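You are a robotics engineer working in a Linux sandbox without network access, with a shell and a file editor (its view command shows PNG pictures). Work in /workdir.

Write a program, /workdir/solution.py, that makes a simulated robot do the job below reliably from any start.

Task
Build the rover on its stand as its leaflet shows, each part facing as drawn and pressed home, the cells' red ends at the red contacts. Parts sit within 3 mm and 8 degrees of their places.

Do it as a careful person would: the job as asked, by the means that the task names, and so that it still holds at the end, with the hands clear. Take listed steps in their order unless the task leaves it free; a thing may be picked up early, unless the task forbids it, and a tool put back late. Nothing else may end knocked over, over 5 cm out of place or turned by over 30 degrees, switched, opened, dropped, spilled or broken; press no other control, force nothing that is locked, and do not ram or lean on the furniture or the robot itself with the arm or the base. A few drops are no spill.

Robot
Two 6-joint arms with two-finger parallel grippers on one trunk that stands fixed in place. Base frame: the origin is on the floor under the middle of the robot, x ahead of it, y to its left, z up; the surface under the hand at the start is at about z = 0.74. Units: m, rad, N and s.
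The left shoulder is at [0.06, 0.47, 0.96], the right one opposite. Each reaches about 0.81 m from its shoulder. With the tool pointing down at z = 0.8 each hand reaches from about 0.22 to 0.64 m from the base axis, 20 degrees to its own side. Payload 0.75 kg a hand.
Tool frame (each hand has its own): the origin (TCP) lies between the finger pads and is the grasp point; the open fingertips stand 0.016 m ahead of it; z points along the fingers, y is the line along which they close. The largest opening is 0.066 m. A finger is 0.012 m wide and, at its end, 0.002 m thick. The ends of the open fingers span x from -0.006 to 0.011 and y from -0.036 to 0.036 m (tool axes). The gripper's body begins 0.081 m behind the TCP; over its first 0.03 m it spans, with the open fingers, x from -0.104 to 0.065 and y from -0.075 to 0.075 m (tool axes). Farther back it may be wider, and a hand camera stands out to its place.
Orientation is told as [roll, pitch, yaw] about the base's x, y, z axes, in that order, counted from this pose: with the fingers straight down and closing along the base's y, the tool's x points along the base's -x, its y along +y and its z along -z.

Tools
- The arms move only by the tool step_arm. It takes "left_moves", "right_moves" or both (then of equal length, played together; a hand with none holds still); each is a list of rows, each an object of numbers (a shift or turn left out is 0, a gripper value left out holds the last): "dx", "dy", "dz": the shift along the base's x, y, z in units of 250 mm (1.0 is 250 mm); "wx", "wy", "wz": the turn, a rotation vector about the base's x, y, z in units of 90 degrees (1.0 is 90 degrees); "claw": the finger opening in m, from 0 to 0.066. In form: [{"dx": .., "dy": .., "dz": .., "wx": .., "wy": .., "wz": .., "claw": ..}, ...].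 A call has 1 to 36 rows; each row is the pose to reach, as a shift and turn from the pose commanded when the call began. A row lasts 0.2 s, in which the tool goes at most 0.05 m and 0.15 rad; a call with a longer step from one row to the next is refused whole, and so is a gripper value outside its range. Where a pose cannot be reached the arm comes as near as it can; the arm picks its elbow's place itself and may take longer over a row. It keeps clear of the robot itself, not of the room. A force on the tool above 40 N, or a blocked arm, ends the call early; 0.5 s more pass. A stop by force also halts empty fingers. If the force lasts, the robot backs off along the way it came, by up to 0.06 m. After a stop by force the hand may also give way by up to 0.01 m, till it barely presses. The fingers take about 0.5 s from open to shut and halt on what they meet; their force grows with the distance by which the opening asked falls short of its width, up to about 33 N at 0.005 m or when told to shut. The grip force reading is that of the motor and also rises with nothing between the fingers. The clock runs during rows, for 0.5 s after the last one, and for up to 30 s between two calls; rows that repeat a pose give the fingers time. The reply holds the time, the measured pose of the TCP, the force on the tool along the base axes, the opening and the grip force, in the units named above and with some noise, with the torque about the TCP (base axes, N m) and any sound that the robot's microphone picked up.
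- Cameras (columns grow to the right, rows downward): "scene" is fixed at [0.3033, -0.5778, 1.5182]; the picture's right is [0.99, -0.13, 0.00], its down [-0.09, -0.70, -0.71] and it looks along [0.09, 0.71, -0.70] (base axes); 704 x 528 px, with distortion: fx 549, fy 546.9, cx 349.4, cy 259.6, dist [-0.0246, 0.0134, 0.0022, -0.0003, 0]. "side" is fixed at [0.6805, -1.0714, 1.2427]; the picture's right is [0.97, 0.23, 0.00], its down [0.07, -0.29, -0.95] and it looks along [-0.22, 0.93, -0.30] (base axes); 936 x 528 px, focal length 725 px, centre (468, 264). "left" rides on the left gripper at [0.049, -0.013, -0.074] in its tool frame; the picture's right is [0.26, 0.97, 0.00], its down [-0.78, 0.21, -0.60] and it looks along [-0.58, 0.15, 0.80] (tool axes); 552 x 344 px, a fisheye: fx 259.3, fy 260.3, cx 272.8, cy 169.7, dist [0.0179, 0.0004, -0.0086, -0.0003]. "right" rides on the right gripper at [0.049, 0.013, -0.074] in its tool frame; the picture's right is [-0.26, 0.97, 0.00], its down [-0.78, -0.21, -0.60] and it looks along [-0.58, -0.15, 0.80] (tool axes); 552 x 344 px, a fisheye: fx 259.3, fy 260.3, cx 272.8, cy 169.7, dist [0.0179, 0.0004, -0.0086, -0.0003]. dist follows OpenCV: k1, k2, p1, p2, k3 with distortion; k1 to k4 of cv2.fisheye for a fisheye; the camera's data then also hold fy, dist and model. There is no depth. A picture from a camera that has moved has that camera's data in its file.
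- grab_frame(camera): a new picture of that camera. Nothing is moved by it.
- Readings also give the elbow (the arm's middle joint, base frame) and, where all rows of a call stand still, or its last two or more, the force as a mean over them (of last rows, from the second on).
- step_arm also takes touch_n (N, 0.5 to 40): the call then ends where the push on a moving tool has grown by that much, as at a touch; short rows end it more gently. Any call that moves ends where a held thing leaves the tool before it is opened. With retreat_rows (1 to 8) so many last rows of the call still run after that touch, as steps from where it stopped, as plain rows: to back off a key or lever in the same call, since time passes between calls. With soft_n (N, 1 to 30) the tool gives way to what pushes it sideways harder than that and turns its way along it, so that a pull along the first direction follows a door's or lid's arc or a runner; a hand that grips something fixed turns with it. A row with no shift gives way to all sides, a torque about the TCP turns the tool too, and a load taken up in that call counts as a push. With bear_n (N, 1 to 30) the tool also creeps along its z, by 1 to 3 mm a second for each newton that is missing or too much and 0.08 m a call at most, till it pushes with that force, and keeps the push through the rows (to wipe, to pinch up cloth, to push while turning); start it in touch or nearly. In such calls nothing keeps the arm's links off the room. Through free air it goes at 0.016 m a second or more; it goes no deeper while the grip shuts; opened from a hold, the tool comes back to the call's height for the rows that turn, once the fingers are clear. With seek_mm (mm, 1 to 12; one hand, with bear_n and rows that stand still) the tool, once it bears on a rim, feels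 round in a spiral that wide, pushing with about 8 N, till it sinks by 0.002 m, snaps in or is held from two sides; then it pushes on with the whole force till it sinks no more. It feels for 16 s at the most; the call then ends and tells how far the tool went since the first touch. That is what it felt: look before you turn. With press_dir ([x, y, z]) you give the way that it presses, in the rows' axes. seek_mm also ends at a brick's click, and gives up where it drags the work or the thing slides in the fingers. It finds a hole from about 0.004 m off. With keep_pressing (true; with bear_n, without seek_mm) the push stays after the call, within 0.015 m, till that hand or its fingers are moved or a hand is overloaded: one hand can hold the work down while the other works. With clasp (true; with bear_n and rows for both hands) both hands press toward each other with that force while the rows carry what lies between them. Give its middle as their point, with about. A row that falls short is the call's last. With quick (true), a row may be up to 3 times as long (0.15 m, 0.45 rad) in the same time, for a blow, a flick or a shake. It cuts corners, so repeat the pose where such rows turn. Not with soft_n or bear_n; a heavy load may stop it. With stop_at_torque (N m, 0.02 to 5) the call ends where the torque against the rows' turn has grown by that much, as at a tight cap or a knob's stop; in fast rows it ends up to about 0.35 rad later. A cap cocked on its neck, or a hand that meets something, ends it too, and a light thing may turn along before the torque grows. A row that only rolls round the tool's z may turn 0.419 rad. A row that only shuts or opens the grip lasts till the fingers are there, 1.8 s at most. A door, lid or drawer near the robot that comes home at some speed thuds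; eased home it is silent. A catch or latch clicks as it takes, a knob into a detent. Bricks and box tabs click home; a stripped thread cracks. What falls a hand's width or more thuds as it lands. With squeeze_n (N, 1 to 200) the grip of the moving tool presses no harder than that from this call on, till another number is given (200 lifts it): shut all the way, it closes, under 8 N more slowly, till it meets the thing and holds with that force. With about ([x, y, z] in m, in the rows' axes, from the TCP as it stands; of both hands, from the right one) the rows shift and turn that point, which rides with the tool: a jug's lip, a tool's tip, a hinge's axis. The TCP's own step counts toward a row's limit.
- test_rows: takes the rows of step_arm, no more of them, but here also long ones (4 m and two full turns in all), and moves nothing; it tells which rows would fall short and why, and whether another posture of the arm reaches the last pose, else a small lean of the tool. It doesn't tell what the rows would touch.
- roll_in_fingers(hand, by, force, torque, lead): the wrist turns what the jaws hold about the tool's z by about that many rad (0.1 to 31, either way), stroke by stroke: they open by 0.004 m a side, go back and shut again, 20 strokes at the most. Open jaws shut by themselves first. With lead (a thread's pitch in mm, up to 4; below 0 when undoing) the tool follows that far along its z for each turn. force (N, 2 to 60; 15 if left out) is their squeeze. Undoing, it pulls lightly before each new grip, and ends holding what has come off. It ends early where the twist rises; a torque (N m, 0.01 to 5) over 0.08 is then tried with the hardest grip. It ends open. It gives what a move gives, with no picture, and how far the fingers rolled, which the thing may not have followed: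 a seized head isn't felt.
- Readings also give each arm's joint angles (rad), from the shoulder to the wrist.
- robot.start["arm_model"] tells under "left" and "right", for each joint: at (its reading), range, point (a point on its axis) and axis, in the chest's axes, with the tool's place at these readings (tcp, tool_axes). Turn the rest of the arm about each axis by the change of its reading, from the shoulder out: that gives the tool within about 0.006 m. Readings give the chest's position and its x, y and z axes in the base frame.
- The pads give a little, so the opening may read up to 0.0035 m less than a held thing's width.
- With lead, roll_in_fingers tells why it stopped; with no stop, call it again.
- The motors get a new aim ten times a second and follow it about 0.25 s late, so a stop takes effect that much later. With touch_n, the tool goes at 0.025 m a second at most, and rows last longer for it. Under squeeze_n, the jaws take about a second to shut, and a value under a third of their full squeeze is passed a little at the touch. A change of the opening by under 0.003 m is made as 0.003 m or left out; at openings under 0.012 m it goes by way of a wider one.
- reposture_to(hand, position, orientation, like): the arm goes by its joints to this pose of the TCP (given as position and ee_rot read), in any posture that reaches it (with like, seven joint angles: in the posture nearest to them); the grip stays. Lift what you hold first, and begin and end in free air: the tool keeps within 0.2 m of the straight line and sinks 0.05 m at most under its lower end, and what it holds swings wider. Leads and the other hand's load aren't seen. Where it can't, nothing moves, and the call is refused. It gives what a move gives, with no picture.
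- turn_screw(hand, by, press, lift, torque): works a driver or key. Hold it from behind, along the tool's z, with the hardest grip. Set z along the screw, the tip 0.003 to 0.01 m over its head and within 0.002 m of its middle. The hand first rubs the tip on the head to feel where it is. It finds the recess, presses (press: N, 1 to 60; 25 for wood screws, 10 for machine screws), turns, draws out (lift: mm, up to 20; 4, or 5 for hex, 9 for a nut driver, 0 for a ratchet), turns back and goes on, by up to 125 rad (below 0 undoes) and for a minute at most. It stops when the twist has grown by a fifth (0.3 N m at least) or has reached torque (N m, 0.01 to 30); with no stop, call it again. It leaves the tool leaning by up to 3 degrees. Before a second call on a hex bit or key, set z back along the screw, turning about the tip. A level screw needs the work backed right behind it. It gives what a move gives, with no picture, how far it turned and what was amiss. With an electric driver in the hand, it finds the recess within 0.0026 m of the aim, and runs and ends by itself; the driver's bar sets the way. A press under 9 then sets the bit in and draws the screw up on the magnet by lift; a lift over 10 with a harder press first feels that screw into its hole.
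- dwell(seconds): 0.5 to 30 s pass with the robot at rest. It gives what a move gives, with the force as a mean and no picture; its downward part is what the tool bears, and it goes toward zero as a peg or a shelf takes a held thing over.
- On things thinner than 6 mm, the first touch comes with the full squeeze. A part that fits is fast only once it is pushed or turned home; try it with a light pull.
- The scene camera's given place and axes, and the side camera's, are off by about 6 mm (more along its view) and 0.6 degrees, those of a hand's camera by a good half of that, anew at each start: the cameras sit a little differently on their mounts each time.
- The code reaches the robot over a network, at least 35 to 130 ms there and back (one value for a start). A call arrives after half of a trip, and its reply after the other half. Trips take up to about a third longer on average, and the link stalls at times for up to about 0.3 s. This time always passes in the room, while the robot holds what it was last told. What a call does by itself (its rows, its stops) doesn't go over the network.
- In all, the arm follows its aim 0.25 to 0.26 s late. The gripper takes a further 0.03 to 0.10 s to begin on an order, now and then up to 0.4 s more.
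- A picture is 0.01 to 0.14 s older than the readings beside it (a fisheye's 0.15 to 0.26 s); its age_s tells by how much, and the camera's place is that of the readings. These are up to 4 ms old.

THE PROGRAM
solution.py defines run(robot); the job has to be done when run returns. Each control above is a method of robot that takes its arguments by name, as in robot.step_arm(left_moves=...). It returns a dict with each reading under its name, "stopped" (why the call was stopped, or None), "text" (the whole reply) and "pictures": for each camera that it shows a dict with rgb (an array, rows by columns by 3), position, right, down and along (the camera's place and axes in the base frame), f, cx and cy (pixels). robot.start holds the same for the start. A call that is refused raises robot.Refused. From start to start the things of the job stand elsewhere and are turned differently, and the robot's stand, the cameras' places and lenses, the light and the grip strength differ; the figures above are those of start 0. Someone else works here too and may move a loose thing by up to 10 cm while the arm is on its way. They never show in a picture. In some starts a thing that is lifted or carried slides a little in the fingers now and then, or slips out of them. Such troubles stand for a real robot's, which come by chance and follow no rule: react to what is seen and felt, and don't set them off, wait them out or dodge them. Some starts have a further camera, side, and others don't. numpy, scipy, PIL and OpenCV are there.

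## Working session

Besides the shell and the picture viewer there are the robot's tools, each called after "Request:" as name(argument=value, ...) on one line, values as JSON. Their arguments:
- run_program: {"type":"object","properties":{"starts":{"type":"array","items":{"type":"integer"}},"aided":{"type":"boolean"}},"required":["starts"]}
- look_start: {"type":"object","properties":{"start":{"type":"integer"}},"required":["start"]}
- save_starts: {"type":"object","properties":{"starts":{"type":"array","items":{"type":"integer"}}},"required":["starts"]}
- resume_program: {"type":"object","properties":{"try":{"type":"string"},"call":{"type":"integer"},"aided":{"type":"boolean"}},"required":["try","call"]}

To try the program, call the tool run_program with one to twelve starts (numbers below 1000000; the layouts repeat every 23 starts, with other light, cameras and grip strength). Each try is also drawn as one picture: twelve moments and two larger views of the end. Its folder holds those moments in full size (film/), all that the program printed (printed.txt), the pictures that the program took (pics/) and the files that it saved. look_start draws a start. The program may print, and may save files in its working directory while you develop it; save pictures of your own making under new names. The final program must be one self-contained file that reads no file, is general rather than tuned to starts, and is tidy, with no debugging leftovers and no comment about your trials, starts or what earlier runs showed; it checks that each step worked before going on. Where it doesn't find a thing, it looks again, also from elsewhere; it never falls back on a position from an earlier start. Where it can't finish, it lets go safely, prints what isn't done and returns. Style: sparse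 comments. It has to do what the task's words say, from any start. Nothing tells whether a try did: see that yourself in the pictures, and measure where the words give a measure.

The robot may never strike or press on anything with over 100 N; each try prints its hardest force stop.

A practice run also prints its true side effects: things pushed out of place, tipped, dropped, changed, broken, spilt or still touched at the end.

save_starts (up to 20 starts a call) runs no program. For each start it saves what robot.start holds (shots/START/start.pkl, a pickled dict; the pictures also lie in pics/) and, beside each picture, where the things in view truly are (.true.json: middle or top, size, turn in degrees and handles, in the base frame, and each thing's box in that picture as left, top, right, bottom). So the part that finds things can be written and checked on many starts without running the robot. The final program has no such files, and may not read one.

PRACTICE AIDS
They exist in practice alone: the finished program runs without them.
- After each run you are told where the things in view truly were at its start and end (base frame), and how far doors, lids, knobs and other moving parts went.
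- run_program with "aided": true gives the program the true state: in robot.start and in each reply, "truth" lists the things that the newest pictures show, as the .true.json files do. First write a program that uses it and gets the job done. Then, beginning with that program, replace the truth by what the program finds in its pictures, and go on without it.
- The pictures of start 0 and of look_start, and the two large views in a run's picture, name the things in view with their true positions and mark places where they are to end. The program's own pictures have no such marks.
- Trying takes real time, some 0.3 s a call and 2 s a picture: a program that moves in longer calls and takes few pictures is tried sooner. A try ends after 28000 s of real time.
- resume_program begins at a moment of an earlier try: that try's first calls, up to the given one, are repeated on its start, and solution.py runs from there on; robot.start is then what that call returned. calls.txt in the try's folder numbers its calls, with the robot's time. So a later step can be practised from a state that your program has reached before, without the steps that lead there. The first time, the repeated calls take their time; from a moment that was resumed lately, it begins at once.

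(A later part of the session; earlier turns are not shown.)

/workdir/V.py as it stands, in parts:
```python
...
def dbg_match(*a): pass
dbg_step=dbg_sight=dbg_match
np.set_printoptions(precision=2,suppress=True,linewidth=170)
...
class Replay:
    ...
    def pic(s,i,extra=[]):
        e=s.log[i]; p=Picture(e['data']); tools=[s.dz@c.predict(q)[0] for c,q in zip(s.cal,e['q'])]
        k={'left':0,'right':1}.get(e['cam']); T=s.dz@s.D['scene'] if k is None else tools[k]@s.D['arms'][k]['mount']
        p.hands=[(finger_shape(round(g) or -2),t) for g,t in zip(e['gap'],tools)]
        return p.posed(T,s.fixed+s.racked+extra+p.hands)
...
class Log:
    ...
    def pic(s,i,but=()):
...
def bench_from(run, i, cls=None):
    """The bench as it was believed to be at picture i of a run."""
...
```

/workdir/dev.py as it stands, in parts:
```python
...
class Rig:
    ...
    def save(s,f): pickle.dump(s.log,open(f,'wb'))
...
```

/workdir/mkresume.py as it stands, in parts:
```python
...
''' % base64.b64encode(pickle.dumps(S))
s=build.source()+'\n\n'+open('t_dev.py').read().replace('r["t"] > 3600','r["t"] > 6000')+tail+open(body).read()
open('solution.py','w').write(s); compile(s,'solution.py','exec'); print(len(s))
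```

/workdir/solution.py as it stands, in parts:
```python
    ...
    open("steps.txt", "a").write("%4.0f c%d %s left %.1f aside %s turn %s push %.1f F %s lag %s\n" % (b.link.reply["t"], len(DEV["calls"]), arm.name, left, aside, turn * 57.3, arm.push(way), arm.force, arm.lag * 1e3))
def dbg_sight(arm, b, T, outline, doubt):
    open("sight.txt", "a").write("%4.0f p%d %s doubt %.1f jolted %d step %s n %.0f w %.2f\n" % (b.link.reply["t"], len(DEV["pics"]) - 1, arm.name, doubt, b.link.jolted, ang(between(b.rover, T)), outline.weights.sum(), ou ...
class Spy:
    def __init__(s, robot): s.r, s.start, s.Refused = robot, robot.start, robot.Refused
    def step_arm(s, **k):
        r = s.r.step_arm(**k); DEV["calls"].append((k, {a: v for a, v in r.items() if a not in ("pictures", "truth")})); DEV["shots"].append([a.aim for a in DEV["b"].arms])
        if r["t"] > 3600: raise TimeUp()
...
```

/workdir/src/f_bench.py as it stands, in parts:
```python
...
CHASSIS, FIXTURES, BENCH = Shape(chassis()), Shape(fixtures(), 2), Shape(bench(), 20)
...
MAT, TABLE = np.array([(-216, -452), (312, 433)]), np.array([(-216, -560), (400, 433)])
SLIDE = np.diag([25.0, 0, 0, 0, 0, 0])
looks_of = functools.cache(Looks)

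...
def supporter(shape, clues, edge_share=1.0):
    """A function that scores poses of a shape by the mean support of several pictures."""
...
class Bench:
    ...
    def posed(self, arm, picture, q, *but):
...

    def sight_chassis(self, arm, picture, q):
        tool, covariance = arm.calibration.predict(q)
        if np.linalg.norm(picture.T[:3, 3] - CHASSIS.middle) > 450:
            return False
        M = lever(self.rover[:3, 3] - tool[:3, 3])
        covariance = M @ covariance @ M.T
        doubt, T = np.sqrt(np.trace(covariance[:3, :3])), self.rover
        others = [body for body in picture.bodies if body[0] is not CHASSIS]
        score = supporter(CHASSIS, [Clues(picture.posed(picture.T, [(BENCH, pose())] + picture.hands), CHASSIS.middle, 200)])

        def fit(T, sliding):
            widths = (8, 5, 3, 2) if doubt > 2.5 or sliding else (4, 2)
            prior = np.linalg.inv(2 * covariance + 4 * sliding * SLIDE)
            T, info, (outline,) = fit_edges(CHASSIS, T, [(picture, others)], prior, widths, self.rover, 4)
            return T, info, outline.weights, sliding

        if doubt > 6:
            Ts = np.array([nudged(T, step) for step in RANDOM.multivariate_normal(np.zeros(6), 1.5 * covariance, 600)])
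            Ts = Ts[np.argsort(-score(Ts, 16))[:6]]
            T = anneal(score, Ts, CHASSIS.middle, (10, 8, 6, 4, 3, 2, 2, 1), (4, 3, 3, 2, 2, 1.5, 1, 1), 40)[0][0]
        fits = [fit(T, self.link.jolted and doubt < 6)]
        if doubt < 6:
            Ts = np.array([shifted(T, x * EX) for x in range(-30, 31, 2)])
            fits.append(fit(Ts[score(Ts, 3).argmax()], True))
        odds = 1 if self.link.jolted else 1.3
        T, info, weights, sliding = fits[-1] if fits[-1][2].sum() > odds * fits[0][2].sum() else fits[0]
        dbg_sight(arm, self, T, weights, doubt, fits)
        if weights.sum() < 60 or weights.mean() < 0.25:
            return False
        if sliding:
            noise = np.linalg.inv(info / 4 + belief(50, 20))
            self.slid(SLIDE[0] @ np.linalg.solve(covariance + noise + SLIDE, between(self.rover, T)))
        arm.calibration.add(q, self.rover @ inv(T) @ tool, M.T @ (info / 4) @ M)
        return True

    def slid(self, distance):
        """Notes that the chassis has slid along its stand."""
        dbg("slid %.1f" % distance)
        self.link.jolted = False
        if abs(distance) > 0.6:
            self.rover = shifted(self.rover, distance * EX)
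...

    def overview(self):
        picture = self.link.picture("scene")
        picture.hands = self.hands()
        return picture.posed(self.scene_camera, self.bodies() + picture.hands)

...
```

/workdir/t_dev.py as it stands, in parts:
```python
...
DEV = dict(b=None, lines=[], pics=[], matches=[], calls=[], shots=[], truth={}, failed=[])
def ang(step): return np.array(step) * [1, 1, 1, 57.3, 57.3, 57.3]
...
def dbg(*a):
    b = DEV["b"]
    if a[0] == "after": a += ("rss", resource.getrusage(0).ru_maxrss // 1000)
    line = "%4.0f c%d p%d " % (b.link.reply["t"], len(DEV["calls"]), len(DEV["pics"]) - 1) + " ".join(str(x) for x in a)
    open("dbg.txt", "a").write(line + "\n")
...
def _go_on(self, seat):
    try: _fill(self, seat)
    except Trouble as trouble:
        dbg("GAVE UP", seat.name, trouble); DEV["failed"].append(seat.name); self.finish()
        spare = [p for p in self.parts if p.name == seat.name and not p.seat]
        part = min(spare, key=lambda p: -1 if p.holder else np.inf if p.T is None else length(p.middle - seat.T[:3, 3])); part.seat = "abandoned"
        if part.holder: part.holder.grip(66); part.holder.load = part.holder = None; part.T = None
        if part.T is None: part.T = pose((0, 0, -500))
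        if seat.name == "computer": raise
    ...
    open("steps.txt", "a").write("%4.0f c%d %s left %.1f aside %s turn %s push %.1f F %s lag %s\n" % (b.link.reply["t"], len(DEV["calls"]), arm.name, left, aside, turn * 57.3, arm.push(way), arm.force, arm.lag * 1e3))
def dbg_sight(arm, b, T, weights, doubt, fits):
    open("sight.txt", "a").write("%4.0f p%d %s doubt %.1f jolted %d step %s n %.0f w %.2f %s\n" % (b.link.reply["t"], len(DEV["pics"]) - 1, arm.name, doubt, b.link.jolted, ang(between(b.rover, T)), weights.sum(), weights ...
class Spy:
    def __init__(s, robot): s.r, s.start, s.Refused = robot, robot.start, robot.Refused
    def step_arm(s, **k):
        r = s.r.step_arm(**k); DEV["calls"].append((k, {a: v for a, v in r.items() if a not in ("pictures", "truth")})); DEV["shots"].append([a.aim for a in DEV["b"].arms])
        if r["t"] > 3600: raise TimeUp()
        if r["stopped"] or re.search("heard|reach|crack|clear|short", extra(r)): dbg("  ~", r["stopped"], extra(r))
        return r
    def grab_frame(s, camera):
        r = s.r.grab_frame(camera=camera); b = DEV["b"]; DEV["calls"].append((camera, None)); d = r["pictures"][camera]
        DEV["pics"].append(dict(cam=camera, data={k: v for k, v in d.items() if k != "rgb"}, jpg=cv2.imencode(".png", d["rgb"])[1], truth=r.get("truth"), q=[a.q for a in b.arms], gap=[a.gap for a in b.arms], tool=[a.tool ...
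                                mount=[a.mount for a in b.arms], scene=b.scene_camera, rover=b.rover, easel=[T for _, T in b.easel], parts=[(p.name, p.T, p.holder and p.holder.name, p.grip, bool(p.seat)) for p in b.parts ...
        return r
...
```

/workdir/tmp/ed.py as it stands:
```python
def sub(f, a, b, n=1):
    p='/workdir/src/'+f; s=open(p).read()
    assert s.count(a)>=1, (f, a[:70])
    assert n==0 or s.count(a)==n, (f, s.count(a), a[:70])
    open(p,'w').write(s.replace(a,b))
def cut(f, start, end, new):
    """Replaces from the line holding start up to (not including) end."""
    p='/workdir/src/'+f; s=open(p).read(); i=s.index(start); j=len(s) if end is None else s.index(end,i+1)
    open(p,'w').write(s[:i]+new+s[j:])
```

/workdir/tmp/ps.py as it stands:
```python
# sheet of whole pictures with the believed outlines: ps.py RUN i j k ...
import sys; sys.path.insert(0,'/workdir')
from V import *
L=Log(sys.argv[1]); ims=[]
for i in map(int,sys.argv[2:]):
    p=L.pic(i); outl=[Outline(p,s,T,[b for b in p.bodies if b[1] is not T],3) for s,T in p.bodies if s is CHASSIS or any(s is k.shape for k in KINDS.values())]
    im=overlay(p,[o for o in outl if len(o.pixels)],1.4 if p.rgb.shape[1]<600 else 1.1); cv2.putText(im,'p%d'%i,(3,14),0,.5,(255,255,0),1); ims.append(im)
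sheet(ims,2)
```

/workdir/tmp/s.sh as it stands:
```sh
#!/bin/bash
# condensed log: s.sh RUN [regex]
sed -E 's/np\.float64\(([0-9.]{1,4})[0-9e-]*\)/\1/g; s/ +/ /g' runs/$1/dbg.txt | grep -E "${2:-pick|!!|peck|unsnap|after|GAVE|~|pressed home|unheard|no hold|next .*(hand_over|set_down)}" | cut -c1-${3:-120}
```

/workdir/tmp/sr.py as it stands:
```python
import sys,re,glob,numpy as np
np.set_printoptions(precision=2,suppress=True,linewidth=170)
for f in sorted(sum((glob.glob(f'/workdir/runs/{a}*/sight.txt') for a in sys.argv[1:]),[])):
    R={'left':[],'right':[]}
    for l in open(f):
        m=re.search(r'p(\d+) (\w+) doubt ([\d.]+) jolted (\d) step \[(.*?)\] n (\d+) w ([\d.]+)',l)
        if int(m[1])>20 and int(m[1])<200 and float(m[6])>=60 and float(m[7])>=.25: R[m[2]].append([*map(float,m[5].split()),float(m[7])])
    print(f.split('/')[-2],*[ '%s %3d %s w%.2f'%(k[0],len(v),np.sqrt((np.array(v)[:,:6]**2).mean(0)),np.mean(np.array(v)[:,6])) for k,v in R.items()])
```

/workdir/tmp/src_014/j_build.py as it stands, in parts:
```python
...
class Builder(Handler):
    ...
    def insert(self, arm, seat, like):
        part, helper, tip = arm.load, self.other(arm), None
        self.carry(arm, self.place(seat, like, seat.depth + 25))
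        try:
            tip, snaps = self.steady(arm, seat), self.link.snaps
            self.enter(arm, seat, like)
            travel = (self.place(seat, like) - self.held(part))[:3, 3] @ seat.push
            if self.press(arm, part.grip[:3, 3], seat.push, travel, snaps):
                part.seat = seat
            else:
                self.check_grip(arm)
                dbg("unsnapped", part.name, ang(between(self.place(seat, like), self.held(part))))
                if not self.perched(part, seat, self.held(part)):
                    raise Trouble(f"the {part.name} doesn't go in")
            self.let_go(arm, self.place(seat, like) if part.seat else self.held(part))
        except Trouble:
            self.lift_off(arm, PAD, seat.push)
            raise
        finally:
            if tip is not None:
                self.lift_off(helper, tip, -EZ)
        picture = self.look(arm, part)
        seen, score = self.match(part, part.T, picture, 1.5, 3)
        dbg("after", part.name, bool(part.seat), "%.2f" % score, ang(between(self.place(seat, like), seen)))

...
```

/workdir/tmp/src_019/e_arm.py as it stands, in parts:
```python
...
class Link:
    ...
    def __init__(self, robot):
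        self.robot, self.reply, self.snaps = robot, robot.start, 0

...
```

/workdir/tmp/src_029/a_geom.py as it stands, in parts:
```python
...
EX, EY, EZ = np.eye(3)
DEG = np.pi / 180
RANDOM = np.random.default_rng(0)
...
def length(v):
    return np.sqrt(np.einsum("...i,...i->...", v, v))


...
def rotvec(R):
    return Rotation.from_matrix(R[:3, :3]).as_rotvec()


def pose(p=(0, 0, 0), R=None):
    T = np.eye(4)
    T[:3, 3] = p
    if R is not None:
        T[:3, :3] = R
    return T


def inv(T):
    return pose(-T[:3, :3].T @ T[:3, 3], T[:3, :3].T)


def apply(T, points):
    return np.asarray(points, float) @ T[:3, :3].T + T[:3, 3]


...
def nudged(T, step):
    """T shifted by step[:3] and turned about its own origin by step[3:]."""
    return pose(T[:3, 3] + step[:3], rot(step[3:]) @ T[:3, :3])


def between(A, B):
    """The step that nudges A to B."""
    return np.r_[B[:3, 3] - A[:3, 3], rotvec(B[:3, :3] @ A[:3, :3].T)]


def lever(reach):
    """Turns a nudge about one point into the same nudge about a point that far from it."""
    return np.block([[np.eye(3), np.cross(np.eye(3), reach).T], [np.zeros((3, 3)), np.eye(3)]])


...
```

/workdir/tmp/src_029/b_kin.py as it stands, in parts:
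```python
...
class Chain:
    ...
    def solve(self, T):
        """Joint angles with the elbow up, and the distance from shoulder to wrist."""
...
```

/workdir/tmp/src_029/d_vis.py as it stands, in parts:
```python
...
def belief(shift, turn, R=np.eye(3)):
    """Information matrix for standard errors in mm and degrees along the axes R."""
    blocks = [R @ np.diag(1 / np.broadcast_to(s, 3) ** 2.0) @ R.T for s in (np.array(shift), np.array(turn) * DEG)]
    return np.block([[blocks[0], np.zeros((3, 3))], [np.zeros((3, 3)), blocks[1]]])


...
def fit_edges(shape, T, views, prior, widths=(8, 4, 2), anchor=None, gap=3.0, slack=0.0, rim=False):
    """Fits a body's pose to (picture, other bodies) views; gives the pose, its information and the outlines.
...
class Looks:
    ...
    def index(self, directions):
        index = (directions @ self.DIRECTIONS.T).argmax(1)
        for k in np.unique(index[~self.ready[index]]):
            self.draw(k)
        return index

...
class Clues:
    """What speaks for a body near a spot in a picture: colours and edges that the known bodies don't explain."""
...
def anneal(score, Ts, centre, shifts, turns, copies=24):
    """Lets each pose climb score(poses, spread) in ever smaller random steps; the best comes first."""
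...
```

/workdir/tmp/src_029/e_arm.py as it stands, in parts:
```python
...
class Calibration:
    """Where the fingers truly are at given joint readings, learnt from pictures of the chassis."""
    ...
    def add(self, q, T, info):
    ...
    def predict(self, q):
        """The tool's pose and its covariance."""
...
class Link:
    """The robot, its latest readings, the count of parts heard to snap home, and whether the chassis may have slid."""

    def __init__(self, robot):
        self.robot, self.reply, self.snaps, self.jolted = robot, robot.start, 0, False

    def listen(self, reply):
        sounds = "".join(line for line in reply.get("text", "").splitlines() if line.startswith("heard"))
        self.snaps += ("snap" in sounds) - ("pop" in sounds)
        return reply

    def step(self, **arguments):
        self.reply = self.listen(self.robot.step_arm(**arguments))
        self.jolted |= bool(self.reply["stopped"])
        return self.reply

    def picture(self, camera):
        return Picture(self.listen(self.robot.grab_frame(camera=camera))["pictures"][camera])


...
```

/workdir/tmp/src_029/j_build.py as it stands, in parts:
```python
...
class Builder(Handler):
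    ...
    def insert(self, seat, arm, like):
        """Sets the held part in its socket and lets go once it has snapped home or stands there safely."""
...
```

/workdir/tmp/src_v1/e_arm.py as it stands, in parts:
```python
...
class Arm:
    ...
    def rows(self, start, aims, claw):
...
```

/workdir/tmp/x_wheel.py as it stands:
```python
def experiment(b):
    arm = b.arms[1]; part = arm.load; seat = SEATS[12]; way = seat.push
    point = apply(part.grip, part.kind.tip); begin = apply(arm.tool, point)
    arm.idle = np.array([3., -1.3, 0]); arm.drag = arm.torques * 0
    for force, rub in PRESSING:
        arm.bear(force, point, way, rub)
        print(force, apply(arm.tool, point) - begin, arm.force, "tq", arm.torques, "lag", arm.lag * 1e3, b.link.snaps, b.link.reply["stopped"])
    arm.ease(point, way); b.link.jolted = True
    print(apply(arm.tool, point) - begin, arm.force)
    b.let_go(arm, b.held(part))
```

```bash
cd /workdir; tmp/s.sh 029_start148 '.' 150 | awk '$1>180 && $1<215'; awk '$1>239 && $1<1150' runs/029_start148/sight.txt | sed -E 's/ +/ /g' | awk '{for(i=1;i<=NF;i++) if($i=="n" && $(i+1)>150) print}' | head -70; OMP_NUM_THREADS=1 python tmp/ps.py 029_start148 36 37 38 39
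```

```text
 182 c99 p32 eyes 277.4121751160851 95.16844435609497
 182 c101 p34 watch cell 0.94 gap 16.8 [ 1.5 0.2 -0.3 -3.6 -3.6 0.5] 
 185 c104 p36 watch cell 1.04 gap 16.8 [ 0.5 -0.3 -1.2 -0.2 1.7 -0.7] 
 185 c104 p36 peck cell 0
 196 c116 p36 ~ None heard: snap
 197 c116 p36 feel [ 1.3 -0.1 0.2] push 7.1 [ 1.8 -2.6 5.6]
 202 c120 p37 slid 1.4
 202 c122 p39 after cell True 2 0.99 [1.2 1.3 4.4] 2.0 w [6.5 6.3] rss 478
 214 c127 p41 examine fuse [2. 1.9 1.9] [] (3.35, 0.06)
 214 c127 p41 lies fuse 205.8 93.5 0
 214 c127 p41 pick fuse right cost 24.4 (24, 0) 20.0 [-1. 0. 0.] [ 3.6 -0. 10. ] sunk -1.4 
 288 p50 right doubt 2.5 jolted 0 step [-5.4 -2.7 0.2 0.8 2.6 -0.1] n 238 w 0.43
 392 p60 right doubt 2.2 jolted 0 step [-0.1 -0.6 -0.8 -0.4 0.4 -0. ] n 168 w 0.49
 397 p61 left doubt 2.4 jolted 0 step [-1.5 -3. 3.2 -0.4 2. 0.9] n 228 w 0.40
 397 p62 right doubt 1.3 jolted 0 step [-0.8 -0.3 0.4 -0.2 0.6 0.1] n 185 w 0.52
 416 p64 left doubt 1.4 jolted 0 step [-0.9 -1.3 1.3 -0.2 1.3 0.4] n 230 w 0.44
 439 p69 right doubt 3.2 jolted 0 step [-1.1 -2.4 0.9 -0.2 1.4 -0.6] n 207 w 0.33
 442 p70 right doubt 2.3 jolted 0 step [-0.4 -0.6 1.7 0.1 0.3 0.5] n 163 w 0.53
 452 p72 right doubt 1.9 jolted 0 step [-2.4 -1.4 2. -0. 1.7 -0.3] n 341 w 0.45
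 455 p73 right doubt 2.3 jolted 0 step [-2.3 1.3 2.9 0.3 1.4 -0.4] n 157 w 0.40
 472 p75 right doubt 1.3 jolted 0 step [-0.6 0.1 0. -0.1 0.8 -0.5] n 158 w 0.42
 484 p76 right doubt 2.4 jolted 0 step [-0.5 0.3 1.4 0.5 1.7 -0.3] n 199 w 0.42
 490 p77 left doubt 2.2 jolted 0 step [-0.8 -1.8 3.6 -0.5 0.8 0.5] n 186 w 0.35
 524 p81 left doubt 1.9 jolted 1 step [-3.9 0.1 3.7 -0.1 2.4 -0.2] n 363 w 0.57
 566 p87 right doubt 1.8 jolted 0 step [-4.4 -0.4 0.6 0.3 2. 0.2] n 359 w 0.45
 572 p88 left doubt 2.1 jolted 0 step [-4.2 -0.7 2.4 -0.2 2.2 -0.2] n 462 w 0.40
 572 p89 right doubt 1.1 jolted 0 step [-1.7 -1.1 0.3 -0.1 1.2 0.3] n 490 w 0.44
 590 p90 right doubt 1.1 jolted 1 step [-1.8 -0.8 -0.2 -0.1 0.8 0.3] n 496 w 0.44
 590 p91 left doubt 1.1 jolted 0 step [-1. 0.5 1.1 0.2 1.5 -0.3] n 615 w 0.53
 590 p92 right doubt 1.0 jolted 0 step [-0.5 -0.2 -0.2 -0.1 0.6 0.2] n 497 w 0.44
 632 p97 right doubt 1.7 jolted 0 step [-1.6 1.6 2.8 0.2 0.6 0. ] n 248 w 0.47
 638 p98 left doubt 2.2 jolted 0 step [-2. 0.8 -0.7 0.3 1.5 0.3] n 380 w 0.50
 638 p99 right doubt 1.2 jolted 0 step [-1.4 0.1 1.9 -0.1 0.6 0.1] n 238 w 0.43
 657 p100 right doubt 1.1 jolted 1 step [-0.5 0.5 0.3 0.1 0.6 -0.2] n 270 w 0.48
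 657 p101 left doubt 1.3 jolted 0 step [-1.1 1.3 -0.4 0.3 0.8 0. ] n 400 w 0.49
 657 p102 right doubt 1.0 jolted 0 step [-0.8 0.5 0.3 0. 0.4 -0.2] n 269 w 0.48
 691 p107 left doubt 1.7 jolted 0 step [-0.5 1.5 3.2 -0.1 0.4 0.6] n 262 w 0.34
 698 p108 right doubt 2.0 jolted 0 step [-0.4 0.5 1.1 -0.2 1.3 -0.6] n 220 w 0.36
 698 p109 left doubt 1.2 jolted 0 step [-0.5 0.3 2.7 -0.3 0.4 0.3] n 268 w 0.33
 700 p110 right doubt 1.4 jolted 0 step [-1.5 0.2 1.5 -0.4 1.7 -0.6] n 263 w 0.42
 700 p111 left doubt 1.0 jolted 0 step [-0.2 0.1 1.6 -0.2 0.3 0.1] n 271 w 0.34
 718 p112 left doubt 1.1 jolted 1 step [-1. -0. 0.4 -0.1 1. 0.3] n 279 w 0.41
 718 p113 left doubt 1.0 jolted 0 step [-0.2 -0.5 0.8 -0.2 0.3 0.3] n 256 w 0.38
 718 p114 right doubt 1.2 jolted 0 step [-0.9 -0.3 0.7 -0.2 1. -0.3] n 237 w 0.42
 766 p120 left doubt 2.3 jolted 0 step [-0.8 1.3 0.3 0.4 1.2 0.8] n 225 w 0.42
 793 p123 left doubt 1.4 jolted 0 step [-0.6 0.9 0.9 0.2 0.7 0.3] n 231 w 0.44
 800 p125 right doubt 1.7 jolted 0 step [-0.9 0.2 0.9 -0.3 0.5 0.5] n 260 w 0.39
 874 p133 left doubt 1.2 jolted 0 step [-1.5 -1.1 0.3 -0.3 0.4 0.3] n 237 w 0.41
 882 p134 right doubt 1.6 jolted 0 step [-0.9 -0.2 1.1 0.2 0.6 -0.1] n 219 w 0.39
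 882 p135 left doubt 1.0 jolted 0 step [-0.7 -0.4 1.6 -0.2 0.3 0.1] n 278 w 0.37
 899 p136 left doubt 1.1 jolted 1 step [ 0.1 0.5 0.8 -0. 0.7 -0. ] n 291 w 0.42
 899 p137 left doubt 1.1 jolted 0 step [-0.6 0.3 0.7 -0.1 0.3 0. ] n 270 w 0.40
 899 p138 right doubt 1.2 jolted 0 step [-1.6 0. 0.4 0.1 0.5 0. ] n 236 w 0.41
 934 p144 left doubt 2.2 jolted 0 step [-0.9 2.2 -0.5 0.3 0.8 0.2] n 274 w 0.41
 952 p147 left doubt 1.4 jolted 1 step [ 0.3 0.9 0.5 0.1 0.5 -0.3] n 261 w 0.43
1026 p156 left doubt 1.7 jolted 0 step [ 1. -2. 2.8 -0.3 -0.2 -0.1] n 206 w 0.33
1032 p158 left doubt 1.2 jolted 0 step [-0.8 -0.4 2.8 -0.1 0.2 -0. ] n 263 w 0.38
1036 p160 left doubt 1.1 jolted 0 step [ 0.1 -0.3 2.2 0. -0.1 -0.2] n 252 w 0.37
1073 p162 left doubt 1.1 jolted 1 step [0.4 0.6 1.2 0.1 0.2 0.1] n 261 w 0.41
1073 p163 left doubt 1.0 jolted 0 step [-0.7 0.7 1.1 0.1 0.2 0. ] n 259 w 0.41
1073 p164 right doubt 1.4 jolted 0 step [-2.6 0.4 2.3 0.1 0.7 -0.1] n 152 w 0.48
```

View /workdir/tmp/a.png

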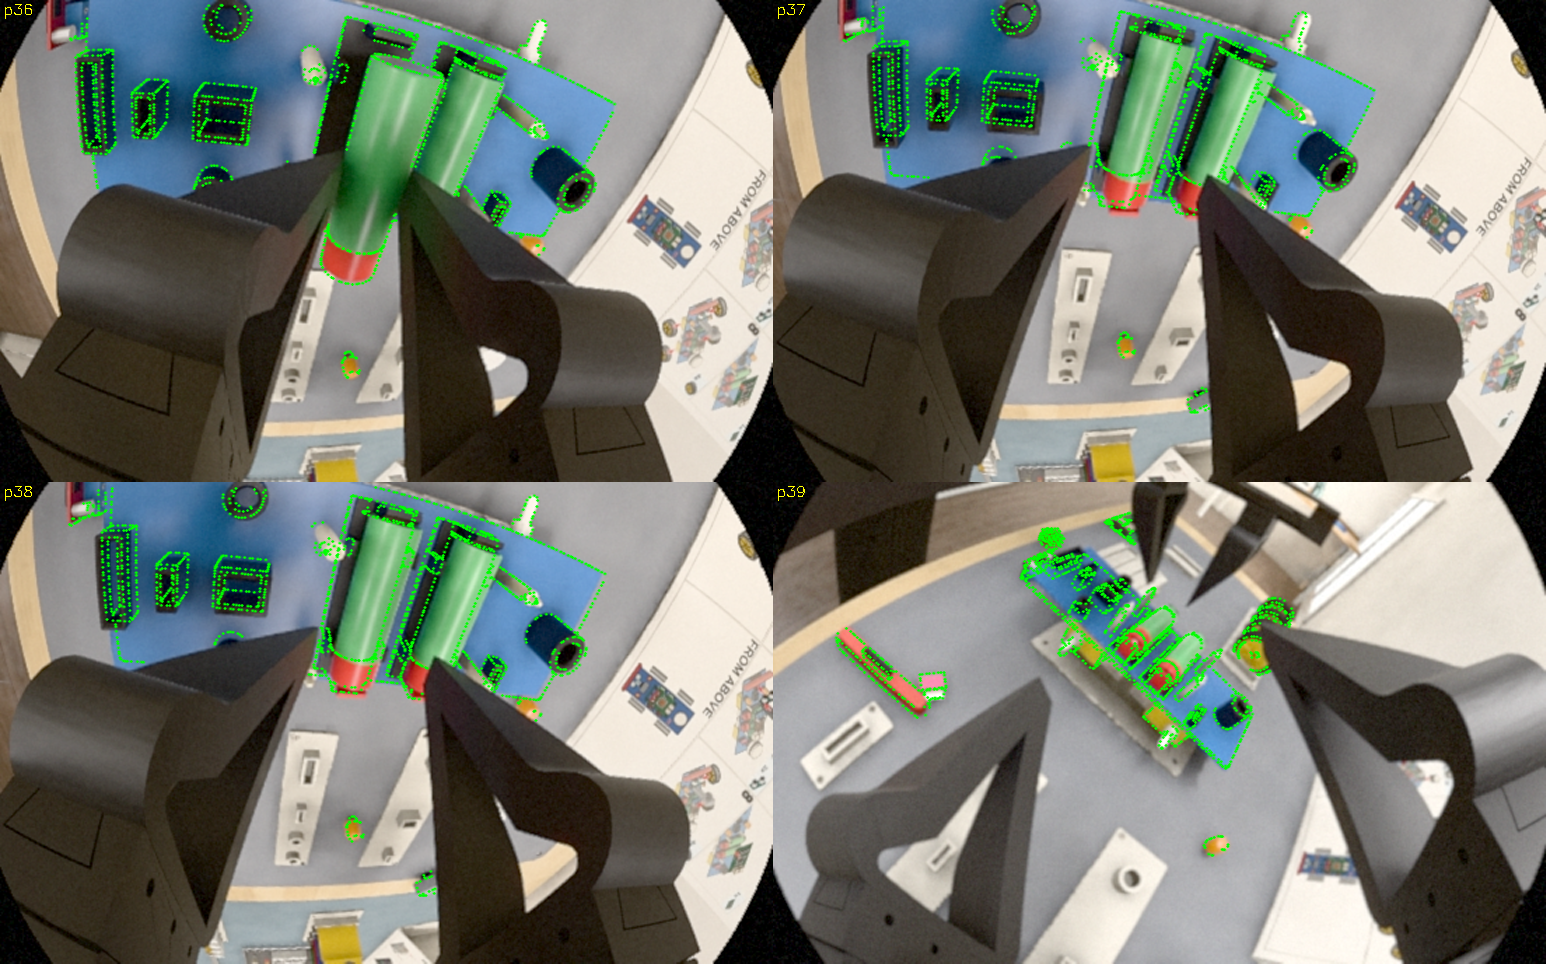

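```bash
cd /workdir; awk '$1>183 && $1<200' runs/029_start148/steps.txt | sed -E 's/ +/ /g' | cut -c1-170; sed -n '/^def chassis/,/^def /p' src/c_models.py
```

```text
 185 c104 left left 28.0 aside [1. 0.5 0. ] turn [-0.3 0.9 -1. ] push 0.0 F [-3.2 4.2 -0.6] lag [-2.4 17.6 -6. 1.1 4.1 -6.8]
 187 c105 left left 24.0 aside [-0.2 1.8 0. ] turn [ 0.1 0.5 -0.4] push 0.0 F [-0.2 0.1 1. ] lag [-3.4 6. 17. 1.4 -8.8 -6.2]
 188 c106 left left 19.4 aside [0.2 1.5 0. ] turn [0.1 0.2 0. ] push 0.0 F [-1.6 -0.1 -1.5] lag [ -4.1 -19.6 25.4 0.1 -10.2 -2.2]
 189 c107 left left 12.1 aside [ 1.4 -0.6 0. ] turn [-0.3 -0.2 0. ] push -0.5 F [ 0.1 -0.3 -2. ] lag [ -5. -18.6 7.6 1.3 -0.8 -0.5]
 190 c108 left left 17.0 aside [-0. 0.9 0. ] turn [ 0.2 0.1 -0.2] push -0.3 F [-1. 2. -1.8] lag [ -4.8 -24.1 41. 0.9 -23.7 1.6]
 191 c109 left left 16.6 aside [-0.5 0.8 0. ] turn [ 0.2 0.1 -0.1] push 0.3 F [ 2.1 -3.8 -1.2] lag [ -4.8 -30.2 52.8 1. -27.4 -1.1]
 192 c110 left left 9.8 aside [ 0.5 -0.8 0. ] turn [-0.2 -0.2 0. ] push 0.9 F [ 3.3 -5.5 -0.6] lag [ -4.5 -30.2 31.4 0.6 -11.8 -2.5]
 192 c111 left left 10.0 aside [ 0.4 -0.5 0. ] turn [-0.1 -0.2 0. ] push 0.5 F [ 3.2 -4.9 -1. ] lag [ -4.3 -34.2 47. -0.7 -24.6 4.3]
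 194 c112 left left 7.2 aside [ 0.4 -0.9 0. ] turn [-0. -0.1 -0. ] push 1.0 F [ 2.9 -4.6 -0.5] lag [ -3.4 -28.8 33.7 -2.3 -17. 3.9]
 194 c113 left left 6.9 aside [ 0.1 -0.9 0. ] turn [ 0.2 -0.1 -0. ] push 3.2 F [ 3.3 -5.3 1.7] lag [ -1.9 -25.2 32.4 -5.4 -18.3 5.5]
 196 c114 left left 5.5 aside [-0.5 -0.2 0. ] turn [0.3 0.1 0.1] push 8.1 F [-2.1 1.4 6.6] lag [ 1. 16.1 26.7 -4.7 -11.5 5.8]
 196 c115 left left 5.1 aside [-1.1 0.3 0. ] turn [-0.1 -0. -0.2] push 3.5 F [-4.7 8.3 2. ] lag [ 1. -8.6 49.6 -4. -32.8 7.5]
 197 c116 left left 0.2 aside [-1.3 0.1 0. ] turn [ 0.4 0.4 -0.2] push 7.1 F [ 1.8 -2.6 5.6] lag [ 1.3 8.6 -3.8 -1. 8.7 -1.3]
def chassis():
    deck = 54.6
    solids = [box("blue", (0, 0), (110.0, 41.37), (51.80, deck), corner=2.0),
              box("black", (-55.55, 0), (9.00, 7.55), (deck, 68.45), 1.70),
              box("black", (-81.40, 0), (3.80, 7.50), (deck, 69.40), 1.40),
              box("black", (-104.25, 0), (5.30, 17.65), (deck, 63.05), 2.45),
              box("black", (63.60, -28.80), (3.55, 9.80), (deck, 63.41), 2.30),
              rod("black", (86.60, 0), [(10.65, deck), (10.65, 77.50)], 7.30)]
    for side in (-1, 1):
        solids.append(rod("black", (-58.55, side * 30.75), [(6.80, deck), (6.80, 63.40)], 4.60))
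        for x in (-30.70, 44.90):
            solids += [rod("white", (x, side * 21.90), [(2.90, deck), (2.90, 81.50)]),
                       rod("white", (x, side * 21.90), [(1.44, 81.50), (1.44, 85.40), (0.5, 87.40)])]
        for x in (-38.75, 52.90):
            solids.append(box("yellow", (x, side * 29.0), (17.60, 10.60), (30.00, 51.80)))
        for x in (-44.50, 59.00):
            solids += [rod("white", (x, 40.70), [(4.80, side * 39.6), (4.80, side * 46.70)], axis="y"),
                       rod("white", (x, 40.70), [(2.60, side * 46.70), (2.60, side * 57.90), (1.2, side * 60.60)], axis="y")]
    for x in (-9.80, 24.00):
        solids += [box("black", (x, 0), (12.35, 36.60), (deck, 56.50)),
                   box("black", (x, 34.80), (5.95, 1.90), (56.50, 72.30)),
                   box("red", (x, -34.80), (5.95, 1.90), (56.50, 72.30)),
                   box("red", (x, -24.80), (6.00, 7.00), (56.50, 56.8))]
        solids += [box("black", (x + a, b), (1.30, 2.91), (56.50, 66.30)) for a, b in both(11.00, 19.85)]
    return solids


def fixtures():
```

```bash
cd /workdir; grep -E "slid -?([2-9]|[0-9]{2})\." runs/0[12]*/dbg.txt | cut -c1-100; python tmp/sr.py 022 025 026 | awk '{print}' | cut -c1-130; sed -n '/^def anneal/,/^def /p' src/d_vis.py; sed -n '/^def belief/,/^def /p;/^def lever/,/^def /p;/^def nudged/,/^def /p;/^def between/,/^def /p' src/a_geom.py src/d_vis.py; grep -n "jolted\|\.rover" src/*.py | cut -c1-170; du -sh runs; df -h . | tail -1
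```

```text
runs/016_start9/dbg.txt:1469 c1001 p226 slid 2.0
runs/019_start25/dbg.txt:1533 c977 p230 slid -7.0
runs/019_start32/dbg.txt:1537 c936 p207 slid 3.3
runs/019_start32/dbg.txt:1854 c1111 p243 slid -3.8
runs/019_start32/dbg.txt:2083 c1239 p264 slid -2.4
runs/026_start104/dbg.txt:1412 c891 p214 slid -2.2
runs/027_start93/dbg.txt: 922 c556 p132 slid 2.0
runs/029_start148/dbg.txt:3421 c1909 p397 slid -3.8
022_start46 l  74 [0.46 0.45 0.29 0.09 0.09 0.11] w0.50 r  50 [0.72 0.75 0.69 0.15 0.14 0.16] w0.47
022_start50 l  52 [0.6  0.59 0.57 0.15 0.12 0.16] w0.47 r  74 [0.62 0.44 0.37 0.1  0.11 0.13] w0.50
022_start52 l  39 [0.72 0.4  0.48 0.14 0.15 0.16] w0.47 r  76 [0.56 0.46 0.37 0.09 0.12 0.13] w0.52
022_start54 l  64 [0.57 0.53 0.34 0.1  0.09 0.14] w0.49 r  61 [0.47 0.5  0.57 0.13 0.11 0.12] w0.44
022_start56 l  60 [0.44 0.4  0.3  0.1  0.09 0.11] w0.49 r  64 [0.55 0.39 0.45 0.12 0.1  0.12] w0.52
022_start60 l  61 [0.41 0.45 0.32 0.13 0.11 0.08] w0.46 r  66 [0.45 0.42 0.38 0.14 0.09 0.11] w0.52
022_start65 l  71 [0.57 0.66 0.4  0.12 0.1  0.15] w0.50 r  54 [0.45 0.46 0.38 0.1  0.1  0.1 ] w0.45
022_start66 l  47 [0.51 0.41 0.53 0.09 0.11 0.13] w0.47 r  88 [0.36 0.38 0.33 0.09 0.09 0.14] w0.51
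025_start70 l  55 [0.6  0.43 0.34 0.08 0.08 0.09] w0.51 r  46 [0.58 0.53 0.29 0.1  0.1  0.11] w0.51
025_start71 l  67 [0.71 0.49 0.45 0.11 0.1  0.09] w0.51 r  62 [0.86 0.52 0.65 0.13 0.12 0.11] w0.50
025_start72 l  58 [0.48 0.36 0.24 0.08 0.11 0.08] w0.53 r  69 [0.49 0.32 0.32 0.09 0.11 0.1 ] w0.49
025_start74 l  60 [0.61 0.4  0.36 0.08 0.09 0.1 ] w0.48 r  64 [0.73 0.4  0.49 0.12 0.09 0.11] w0.47
025_start78 l  41 [0.96 0.66 0.69 0.11 0.21 0.18] w0.46 r  41 [1.1  0.52 0.76 0.15 0.12 0.14] w0.51
025_start81 l  70 [0.47 0.44 0.34 0.1  0.1  0.13] w0.53 r  58 [0.68 0.43 0.64 0.1  0.12 0.12] w0.44
025_start82 l  68 [0.6  0.49 0.36 0.13 0.11 0.13] w0.47 r  58 [0.65 0.47 0.42 0.11 0.14 0.14] w0.44
025_start91 l  41 [0.58 0.4  0.36 0.11 0.09 0.09] w0.51 r  44 [0.65 0.46 0.45 0.16 0.09 0.1 ] w0.55
026_start103 l  56 [0.49 0.43 0.34 0.09 0.1  0.09] w0.49 r  60 [0.68 0.43 0.4  0.13 0.1  0.12] w0.52
026_start104 l  59 [0.55 0.36 0.4  0.07 0.1  0.09] w0.52 r  55 [0.64 0.59 0.85 0.18 0.12 0.11] w0.45
026_start107 l  69 [0.49 0.39 0.32 0.09 0.1  0.12] w0.53 r  51 [0.69 0.35 0.53 0.11 0.09 0.12] w0.46
026_start108 l  54 [0.6  0.5  0.32 0.12 0.1  0.11] w0.48 r  75 [0.63 0.39 0.41 0.08 0.11 0.12] w0.48
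026_start109 l  71 [0.48 0.41 0.49 0.1  0.09 0.11] w0.47 r  59 [0.52 0.43 0.34 0.1  0.07 0.11] w0.48
026_start110 l  78 [0.42 0.57 0.41 0.12 0.09 0.15] w0.47 r  52 [0.51 0.42 0.47 0.13 0.1  0.12] w0.47
026_start113 l  66 [0.59 0.64 0.47 0.14 0.11 0.15] w0.48 r  59 [0.46 0.4  0.42 0.09 0.11 0.14] w0.53
026_start99 l  54 [0.5  0.58 0.37 0.13 0.08 0.12] w0.51 r  67 [0.58 0.54 0.35 0.1  0.1  0.11] w0.55
def anneal(score, Ts, centre, shifts, turns, copies=24):
    """Lets each pose climb score(poses, spread) in ever smaller random steps; the best comes first."""
    for shift, turn in zip(shifts, turns):
        tried = jittered(Ts, centre, shift, turn * DEG, copies)
        scores = score(tried.reshape(-1, 4, 4), np.max(shift)).reshape(len(Ts), copies)
        Ts = tried[np.arange(len(Ts)), scores.argmax(1)]
    order = np.argsort(-scores.max(1))
    return Ts[order], scores.max(1)[order]
def nudged(T, step):
    """T shifted by step[:3] and turned about its own origin by step[3:]."""
    return pose(T[:3, 3] + step[:3], rot(step[3:]) @ T[:3, :3])


def between(A, B):
def between(A, B):
    """The step that nudges A to B."""
    return np.r_[B[:3, 3] - A[:3, 3], rotvec(B[:3, :3] @ A[:3, :3].T)]


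def lever(reach):
def lever(reach):
    """Turns a nudge about one point into the same nudge about a point that far from it."""
    return np.block([[np.eye(3), np.cross(np.eye(3), reach).T], [np.zeros((3, 3)), np.eye(3)]])


def apart(A, B):
def belief(shift, turn, R=np.eye(3)):
    """Information matrix for standard errors in mm and degrees along the axes R."""
    blocks = [R @ np.diag(1 / np.broadcast_to(s, 3) ** 2.0) @ R.T for s in (np.array(shift), np.array(turn) * DEG)]
    return np.block([[blocks[0], np.zeros((3, 3))], [np.zeros((3, 3)), blocks[1]]])


def trust(picture, shape, T, slack):
src/e_arm.py:96:        self.robot, self.reply, self.snaps, self.jolted = robot, robot.start, 0, False
src/e_arm.py:105:        self.jolted |= bool(self.reply["stopped"])
src/f_bench.py:57:        self.rover, self.walls = pose(), [(NEXT_STATION, pose())]
src/f_bench.py:66:        return [(CHASSIS, self.rover)] + STATION[1:] + self.easel + [
src/f_bench.py:215:        M = lever(self.rover[:3, 3] - tool[:3, 3])
src/f_bench.py:217:        doubt, T = np.sqrt(np.trace(covariance[:3, :3])), self.rover
src/f_bench.py:224:            T, info, (outline,) = fit_edges(CHASSIS, T, [(picture, others)], prior, widths, self.rover, 4)
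src/f_bench.py:231:        fits = [fit(T, self.link.jolted and doubt < 6)]
src/f_bench.py:235:        odds = 1 if self.link.jolted else 1.3
src/f_bench.py:242:            self.slid(SLIDE[0] @ np.linalg.solve(covariance + noise + SLIDE, between(self.rover, T)))
src/f_bench.py:243:        arm.calibration.add(q, self.rover @ inv(T) @ tool, M.T @ (info / 4) @ M)
src/f_bench.py:249:        self.link.jolted = False
src/f_bench.py:251:            self.rover = shifted(self.rover, distance * EX)
src/i_plan.py:247:        seat, goal = self.seat, self.bench.rover @ self.seat.T
src/j_build.py:308:        return shifted(self.rover @ seat.T @ like, -height * seat.push)
src/j_build.py:349:            spots = apply(self.rover, np.c_[RESTS, np.full(len(RESTS), 200)])
src/j_build.py:418:        begin, self.link.jolted = apply(arm.tool, point), True
14G	runs
/dev/vda        252G   17G   66G  20% /
```

```bash
cd /workdir/tmp; python - <<'E'
from ed import *
cut('f_bench.py','    def sight_chassis(self, arm, picture, q):','    def overview(self):','''    def sight_chassis(self, arm, picture, q):
        tool, covariance = arm.calibration.predict(q)
        if np.linalg.norm(picture.T[:3, 3] - CHASSIS.middle) > 450:
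            return False
        M = lever(self.rover[:3, 3] - tool[:3, 3])
        covariance = M @ covariance @ M.T
        doubt, T = np.sqrt(np.trace(covariance[:3, :3])), self.rover
        views = [(picture, [body for body in picture.bodies if body[0] is not CHASSIS])]
        score = supporter(CHASSIS, [Clues(picture.posed(picture.T, [(BENCH, pose())] + picture.hands), CHASSIS.middle, 200)])
        if doubt > 6:
            Ts = np.array([nudged(T, step) for step in RANDOM.multivariate_normal(np.zeros(6), 1.5 * covariance, 600)])
            Ts = Ts[np.argsort(-score(Ts, 16))[:6]]
            T = anneal(score, Ts, CHASSIS.middle, (10, 8, 6, 4, 3, 2, 2, 1), (4, 3, 3, 2, 2, 1.5, 1, 1), 40)[0][0]
        fit = fit_edges(CHASSIS, T, views, np.linalg.inv(2 * covariance), (8, 5, 3, 2) if doubt > 2.5 else (4, 2), self.rover, 4)
        if doubt < 4:
            fit = self.track_chassis(fit, views, score, covariance)
        T, info, (outline,) = fit
        dbg_sight(arm, self, T, outline, doubt)
        if outline.weights.sum() < 60 or outline.weights.mean() < 0.25:
            return False
        arm.calibration.add(q, self.rover @ inv(T) @ tool, M.T @ (info / 4) @ M)
        return True

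    def track_chassis(self, fit, views, score, covariance):
        """Notes where the chassis has slid or tipped on its stand, if that explains a picture far better than this fit."""
        Ts = np.array([nudged(self.rover, np.array([x, 0, z, 0, tilt * DEG, 0]))
                       for x in range(-24, 25, 2) for z, tilt in ((0, 0), (3, 2.5), (3, -2.5), (-3, 2.5), (-3, -2.5))])
        rival = fit_edges(CHASSIS, Ts[score(Ts, 3).argmax()], views, np.linalg.inv(2 * covariance + 4 * JOLT), (8, 5, 3, 2), self.rover, 4)
        T, info, (outline,) = rival
        step, scatter = between(self.rover, T), covariance + np.linalg.inv(info / 4 + belief(50, 20))
        pull = np.linalg.solve(scatter + JOLT, step)
        surprise, edges = step @ (np.linalg.solve(scatter, step) - pull), outline.weights
        dbg_jolt(self, fit, rival, surprise, JOLT @ pull)
        if surprise < 20 or edges.mean() < 0.3 or edges.sum() < max(100, 1.1 * fit[2][0].weights.sum()):
            return fit
        T = nudged(self.rover, JOLT @ pull)
        self.rover = T if abs(T[2, 3]) > 1.5 or length(rotvec(T)) > 0.8 * DEG else pose(T[0, 3] * EX)
        dbg("slid", ang(between(pose(), self.rover)))
        for part in self.parts:
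            if part.seat:
                part.T = self.rover @ part.seat.T
        return rival

''')
sub('f_bench.py','SLIDE = np.diag([25.0, 0, 0, 0, 0, 0])\n','JOLT = np.diag([5, 0.5, 2, 0.5 * DEG, 2 * DEG, 0.5 * DEG]) ** 2\n')
sub('e_arm.py','''"""The robot, its latest readings, the count of parts heard to snap home, and whether the chassis may have slid."""''','''"""The robot, its latest readings and the count of parts heard to snap home."""''')
sub('e_arm.py','self.robot, self.reply, self.snaps, self.jolted = robot, robot.start, 0, False','self.robot, self.reply, self.snaps = robot, robot.start, 0')
sub('e_arm.py','''        self.jolted |= bool(self.reply["stopped"])\n''','')
sub('j_build.py','begin, self.link.jolted = apply(arm.tool, point), True','begin = apply(arm.tool, point)')
E
cd ..; python - <<'E'
s=open('t_dev.py').read()
i=s.index('def dbg_sight'); j=s.index('class Spy')
s=s[:i]+'''def dbg_sight(arm, b, T, outline, doubt):
    open("sight.txt", "a").write("%4.0f p%d %s doubt %.1f jolted 0 step %s n %.0f w %.2f\\n" % (b.link.reply["t"], len(DEV["pics"]) - 1, arm.name, doubt, ang(between(b.rover, T)), outline.weights.sum(), outline.weights.mean() if len(outline.weights) else 0))
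def dbg_jolt(b, fit, rival, surprise, step):
    if surprise > 12 and rival[2][0].weights.sum() > 80: dbg("  jolt? %.0f n %.0f %.0f" % (surprise, fit[2][0].weights.sum(), rival[2][0].weights.sum()), ang(step))
'''+s[j:]
s=s.replace('part.seat = "abandoned"','part.seat = seat')
open('t_dev.py','w').write(s)
s=open('V.py').read().replace('dbg_step=dbg_sight=dbg_match','dbg_step=dbg_sight=dbg_jolt=dbg_match'); open('V.py','w').write(s)
E
cat > tmp/sg.py <<'E'
# sg.py RUN last : replays all sightings in order with a fresh calibration
import sys; sys.path.insert(0,'/workdir')
import V
from V import *
for run in sys.argv[2:]:
    L,b=bench_from(run,9); rows=[]; steps=[]
    for a,d in zip(b.arms,L.D['arms']):
        a.calibration=Calibration(a.chain)
        for s in d['sightings'][:4]: a.calibration.add(*s)
    def jolt(b,fit,rival,surprise,step):
        A,B=fit[2][0].weights,rival[2][0].weights
        rows.append((i,A.sum(),B.sum(),B.mean() if len(B) else 0,surprise,*ang(step)))
        if surprise>float(os.environ.get('S',12)) and B.sum()>80: print('  p%d %s n %.0f %.0f w %.2f surprise %.0f'%(i,e['cam'],*rows[-1][1:5]),ang(step).round(1),flush=True)
    V.dbg_jolt=jolt
    V.dbg_sight=lambda arm,b,T,o,doubt: steps.append(ang(between(b.rover,T))) if o.weights.sum()>60 and o.weights.mean()>.25 and i>20 else 0
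    t0=time.time(); b.rover=pose()
    for i in range(9,min(int(sys.argv[1]),len(L.pics))):
        e=L.pics[i]; k={'left':0,'right':1}.get(e['cam'])
        if k is None: continue
        e['tool']=[a.calibration.predict(q)[0] for a,q in zip(b.arms,e['q'])]; old=e['rover']; e['rover']=b.rover
        e['parts']=[(n,b.rover@inv(old)@T if s else T,h,g,s) for n,T,h,g,s in e['parts']]
        b.sight_chassis(b.arms[k],L.pic(i),e['q'][k])
    print(run,len(steps),np.sqrt((np.array(steps)**2).mean(0)),'%.0f s'%(time.time()-t0),flush=True); np.save(f'/workdir/tmp/jolt_{run}.npy',np.array(rows))
E
OMP_NUM_THREADS=1 python tmp/sg.py 235 029_start148 > tmp/o1.txt 2>&1 &  OMP_NUM_THREADS=1 python tmp/sg.py 300 029_start138 > tmp/o2.txt 2>&1; wait; cat tmp/o1.txt tmp/o2.txt
```

```text
  p37 left n 220 478 w 0.45 surprise 508 [-0.7  0.1  4.4  0.   3.3 -0.1]
slid [-0.71  0.07  4.42  0.04  3.3  -0.11]
  p159 right n 114 87 w 0.21 surprise 413 [-14.8   0.    1.7   0.3  -3.8  -0.8]
  p202 left n 121 115 w 0.31 surprise 103 [-1.8  0.3 -0.2 -0.1 -4.2  0.1]
  p204 left n 84 172 w 0.32 surprise 189 [-1.3 -0.1 -3.   0.2 -2.9 -0.1]
slid [-2.04 -0.   -0.    0.    0.    0.  ]
029_start148 154 [0.77 0.49 0.52 0.11 0.12 0.14] 92 s
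  p176 left n 176 85 w 0.21 surprise 85 [ 7.4  0.  -0.4 -0.   0.7  0.2]
  p178 left n 157 82 w 0.20 surprise 49 [ 2.2  0.3 -1.4 -0.1  2.3  0.7]
  p186 left n 110 95 w 0.47 surprise 16 [ 4.1  0.2 -0.4 -0.3  0.5  0.1]
029_start138 128 [0.54 0.48 0.37 0.1  0.11 0.13] 78 s
```

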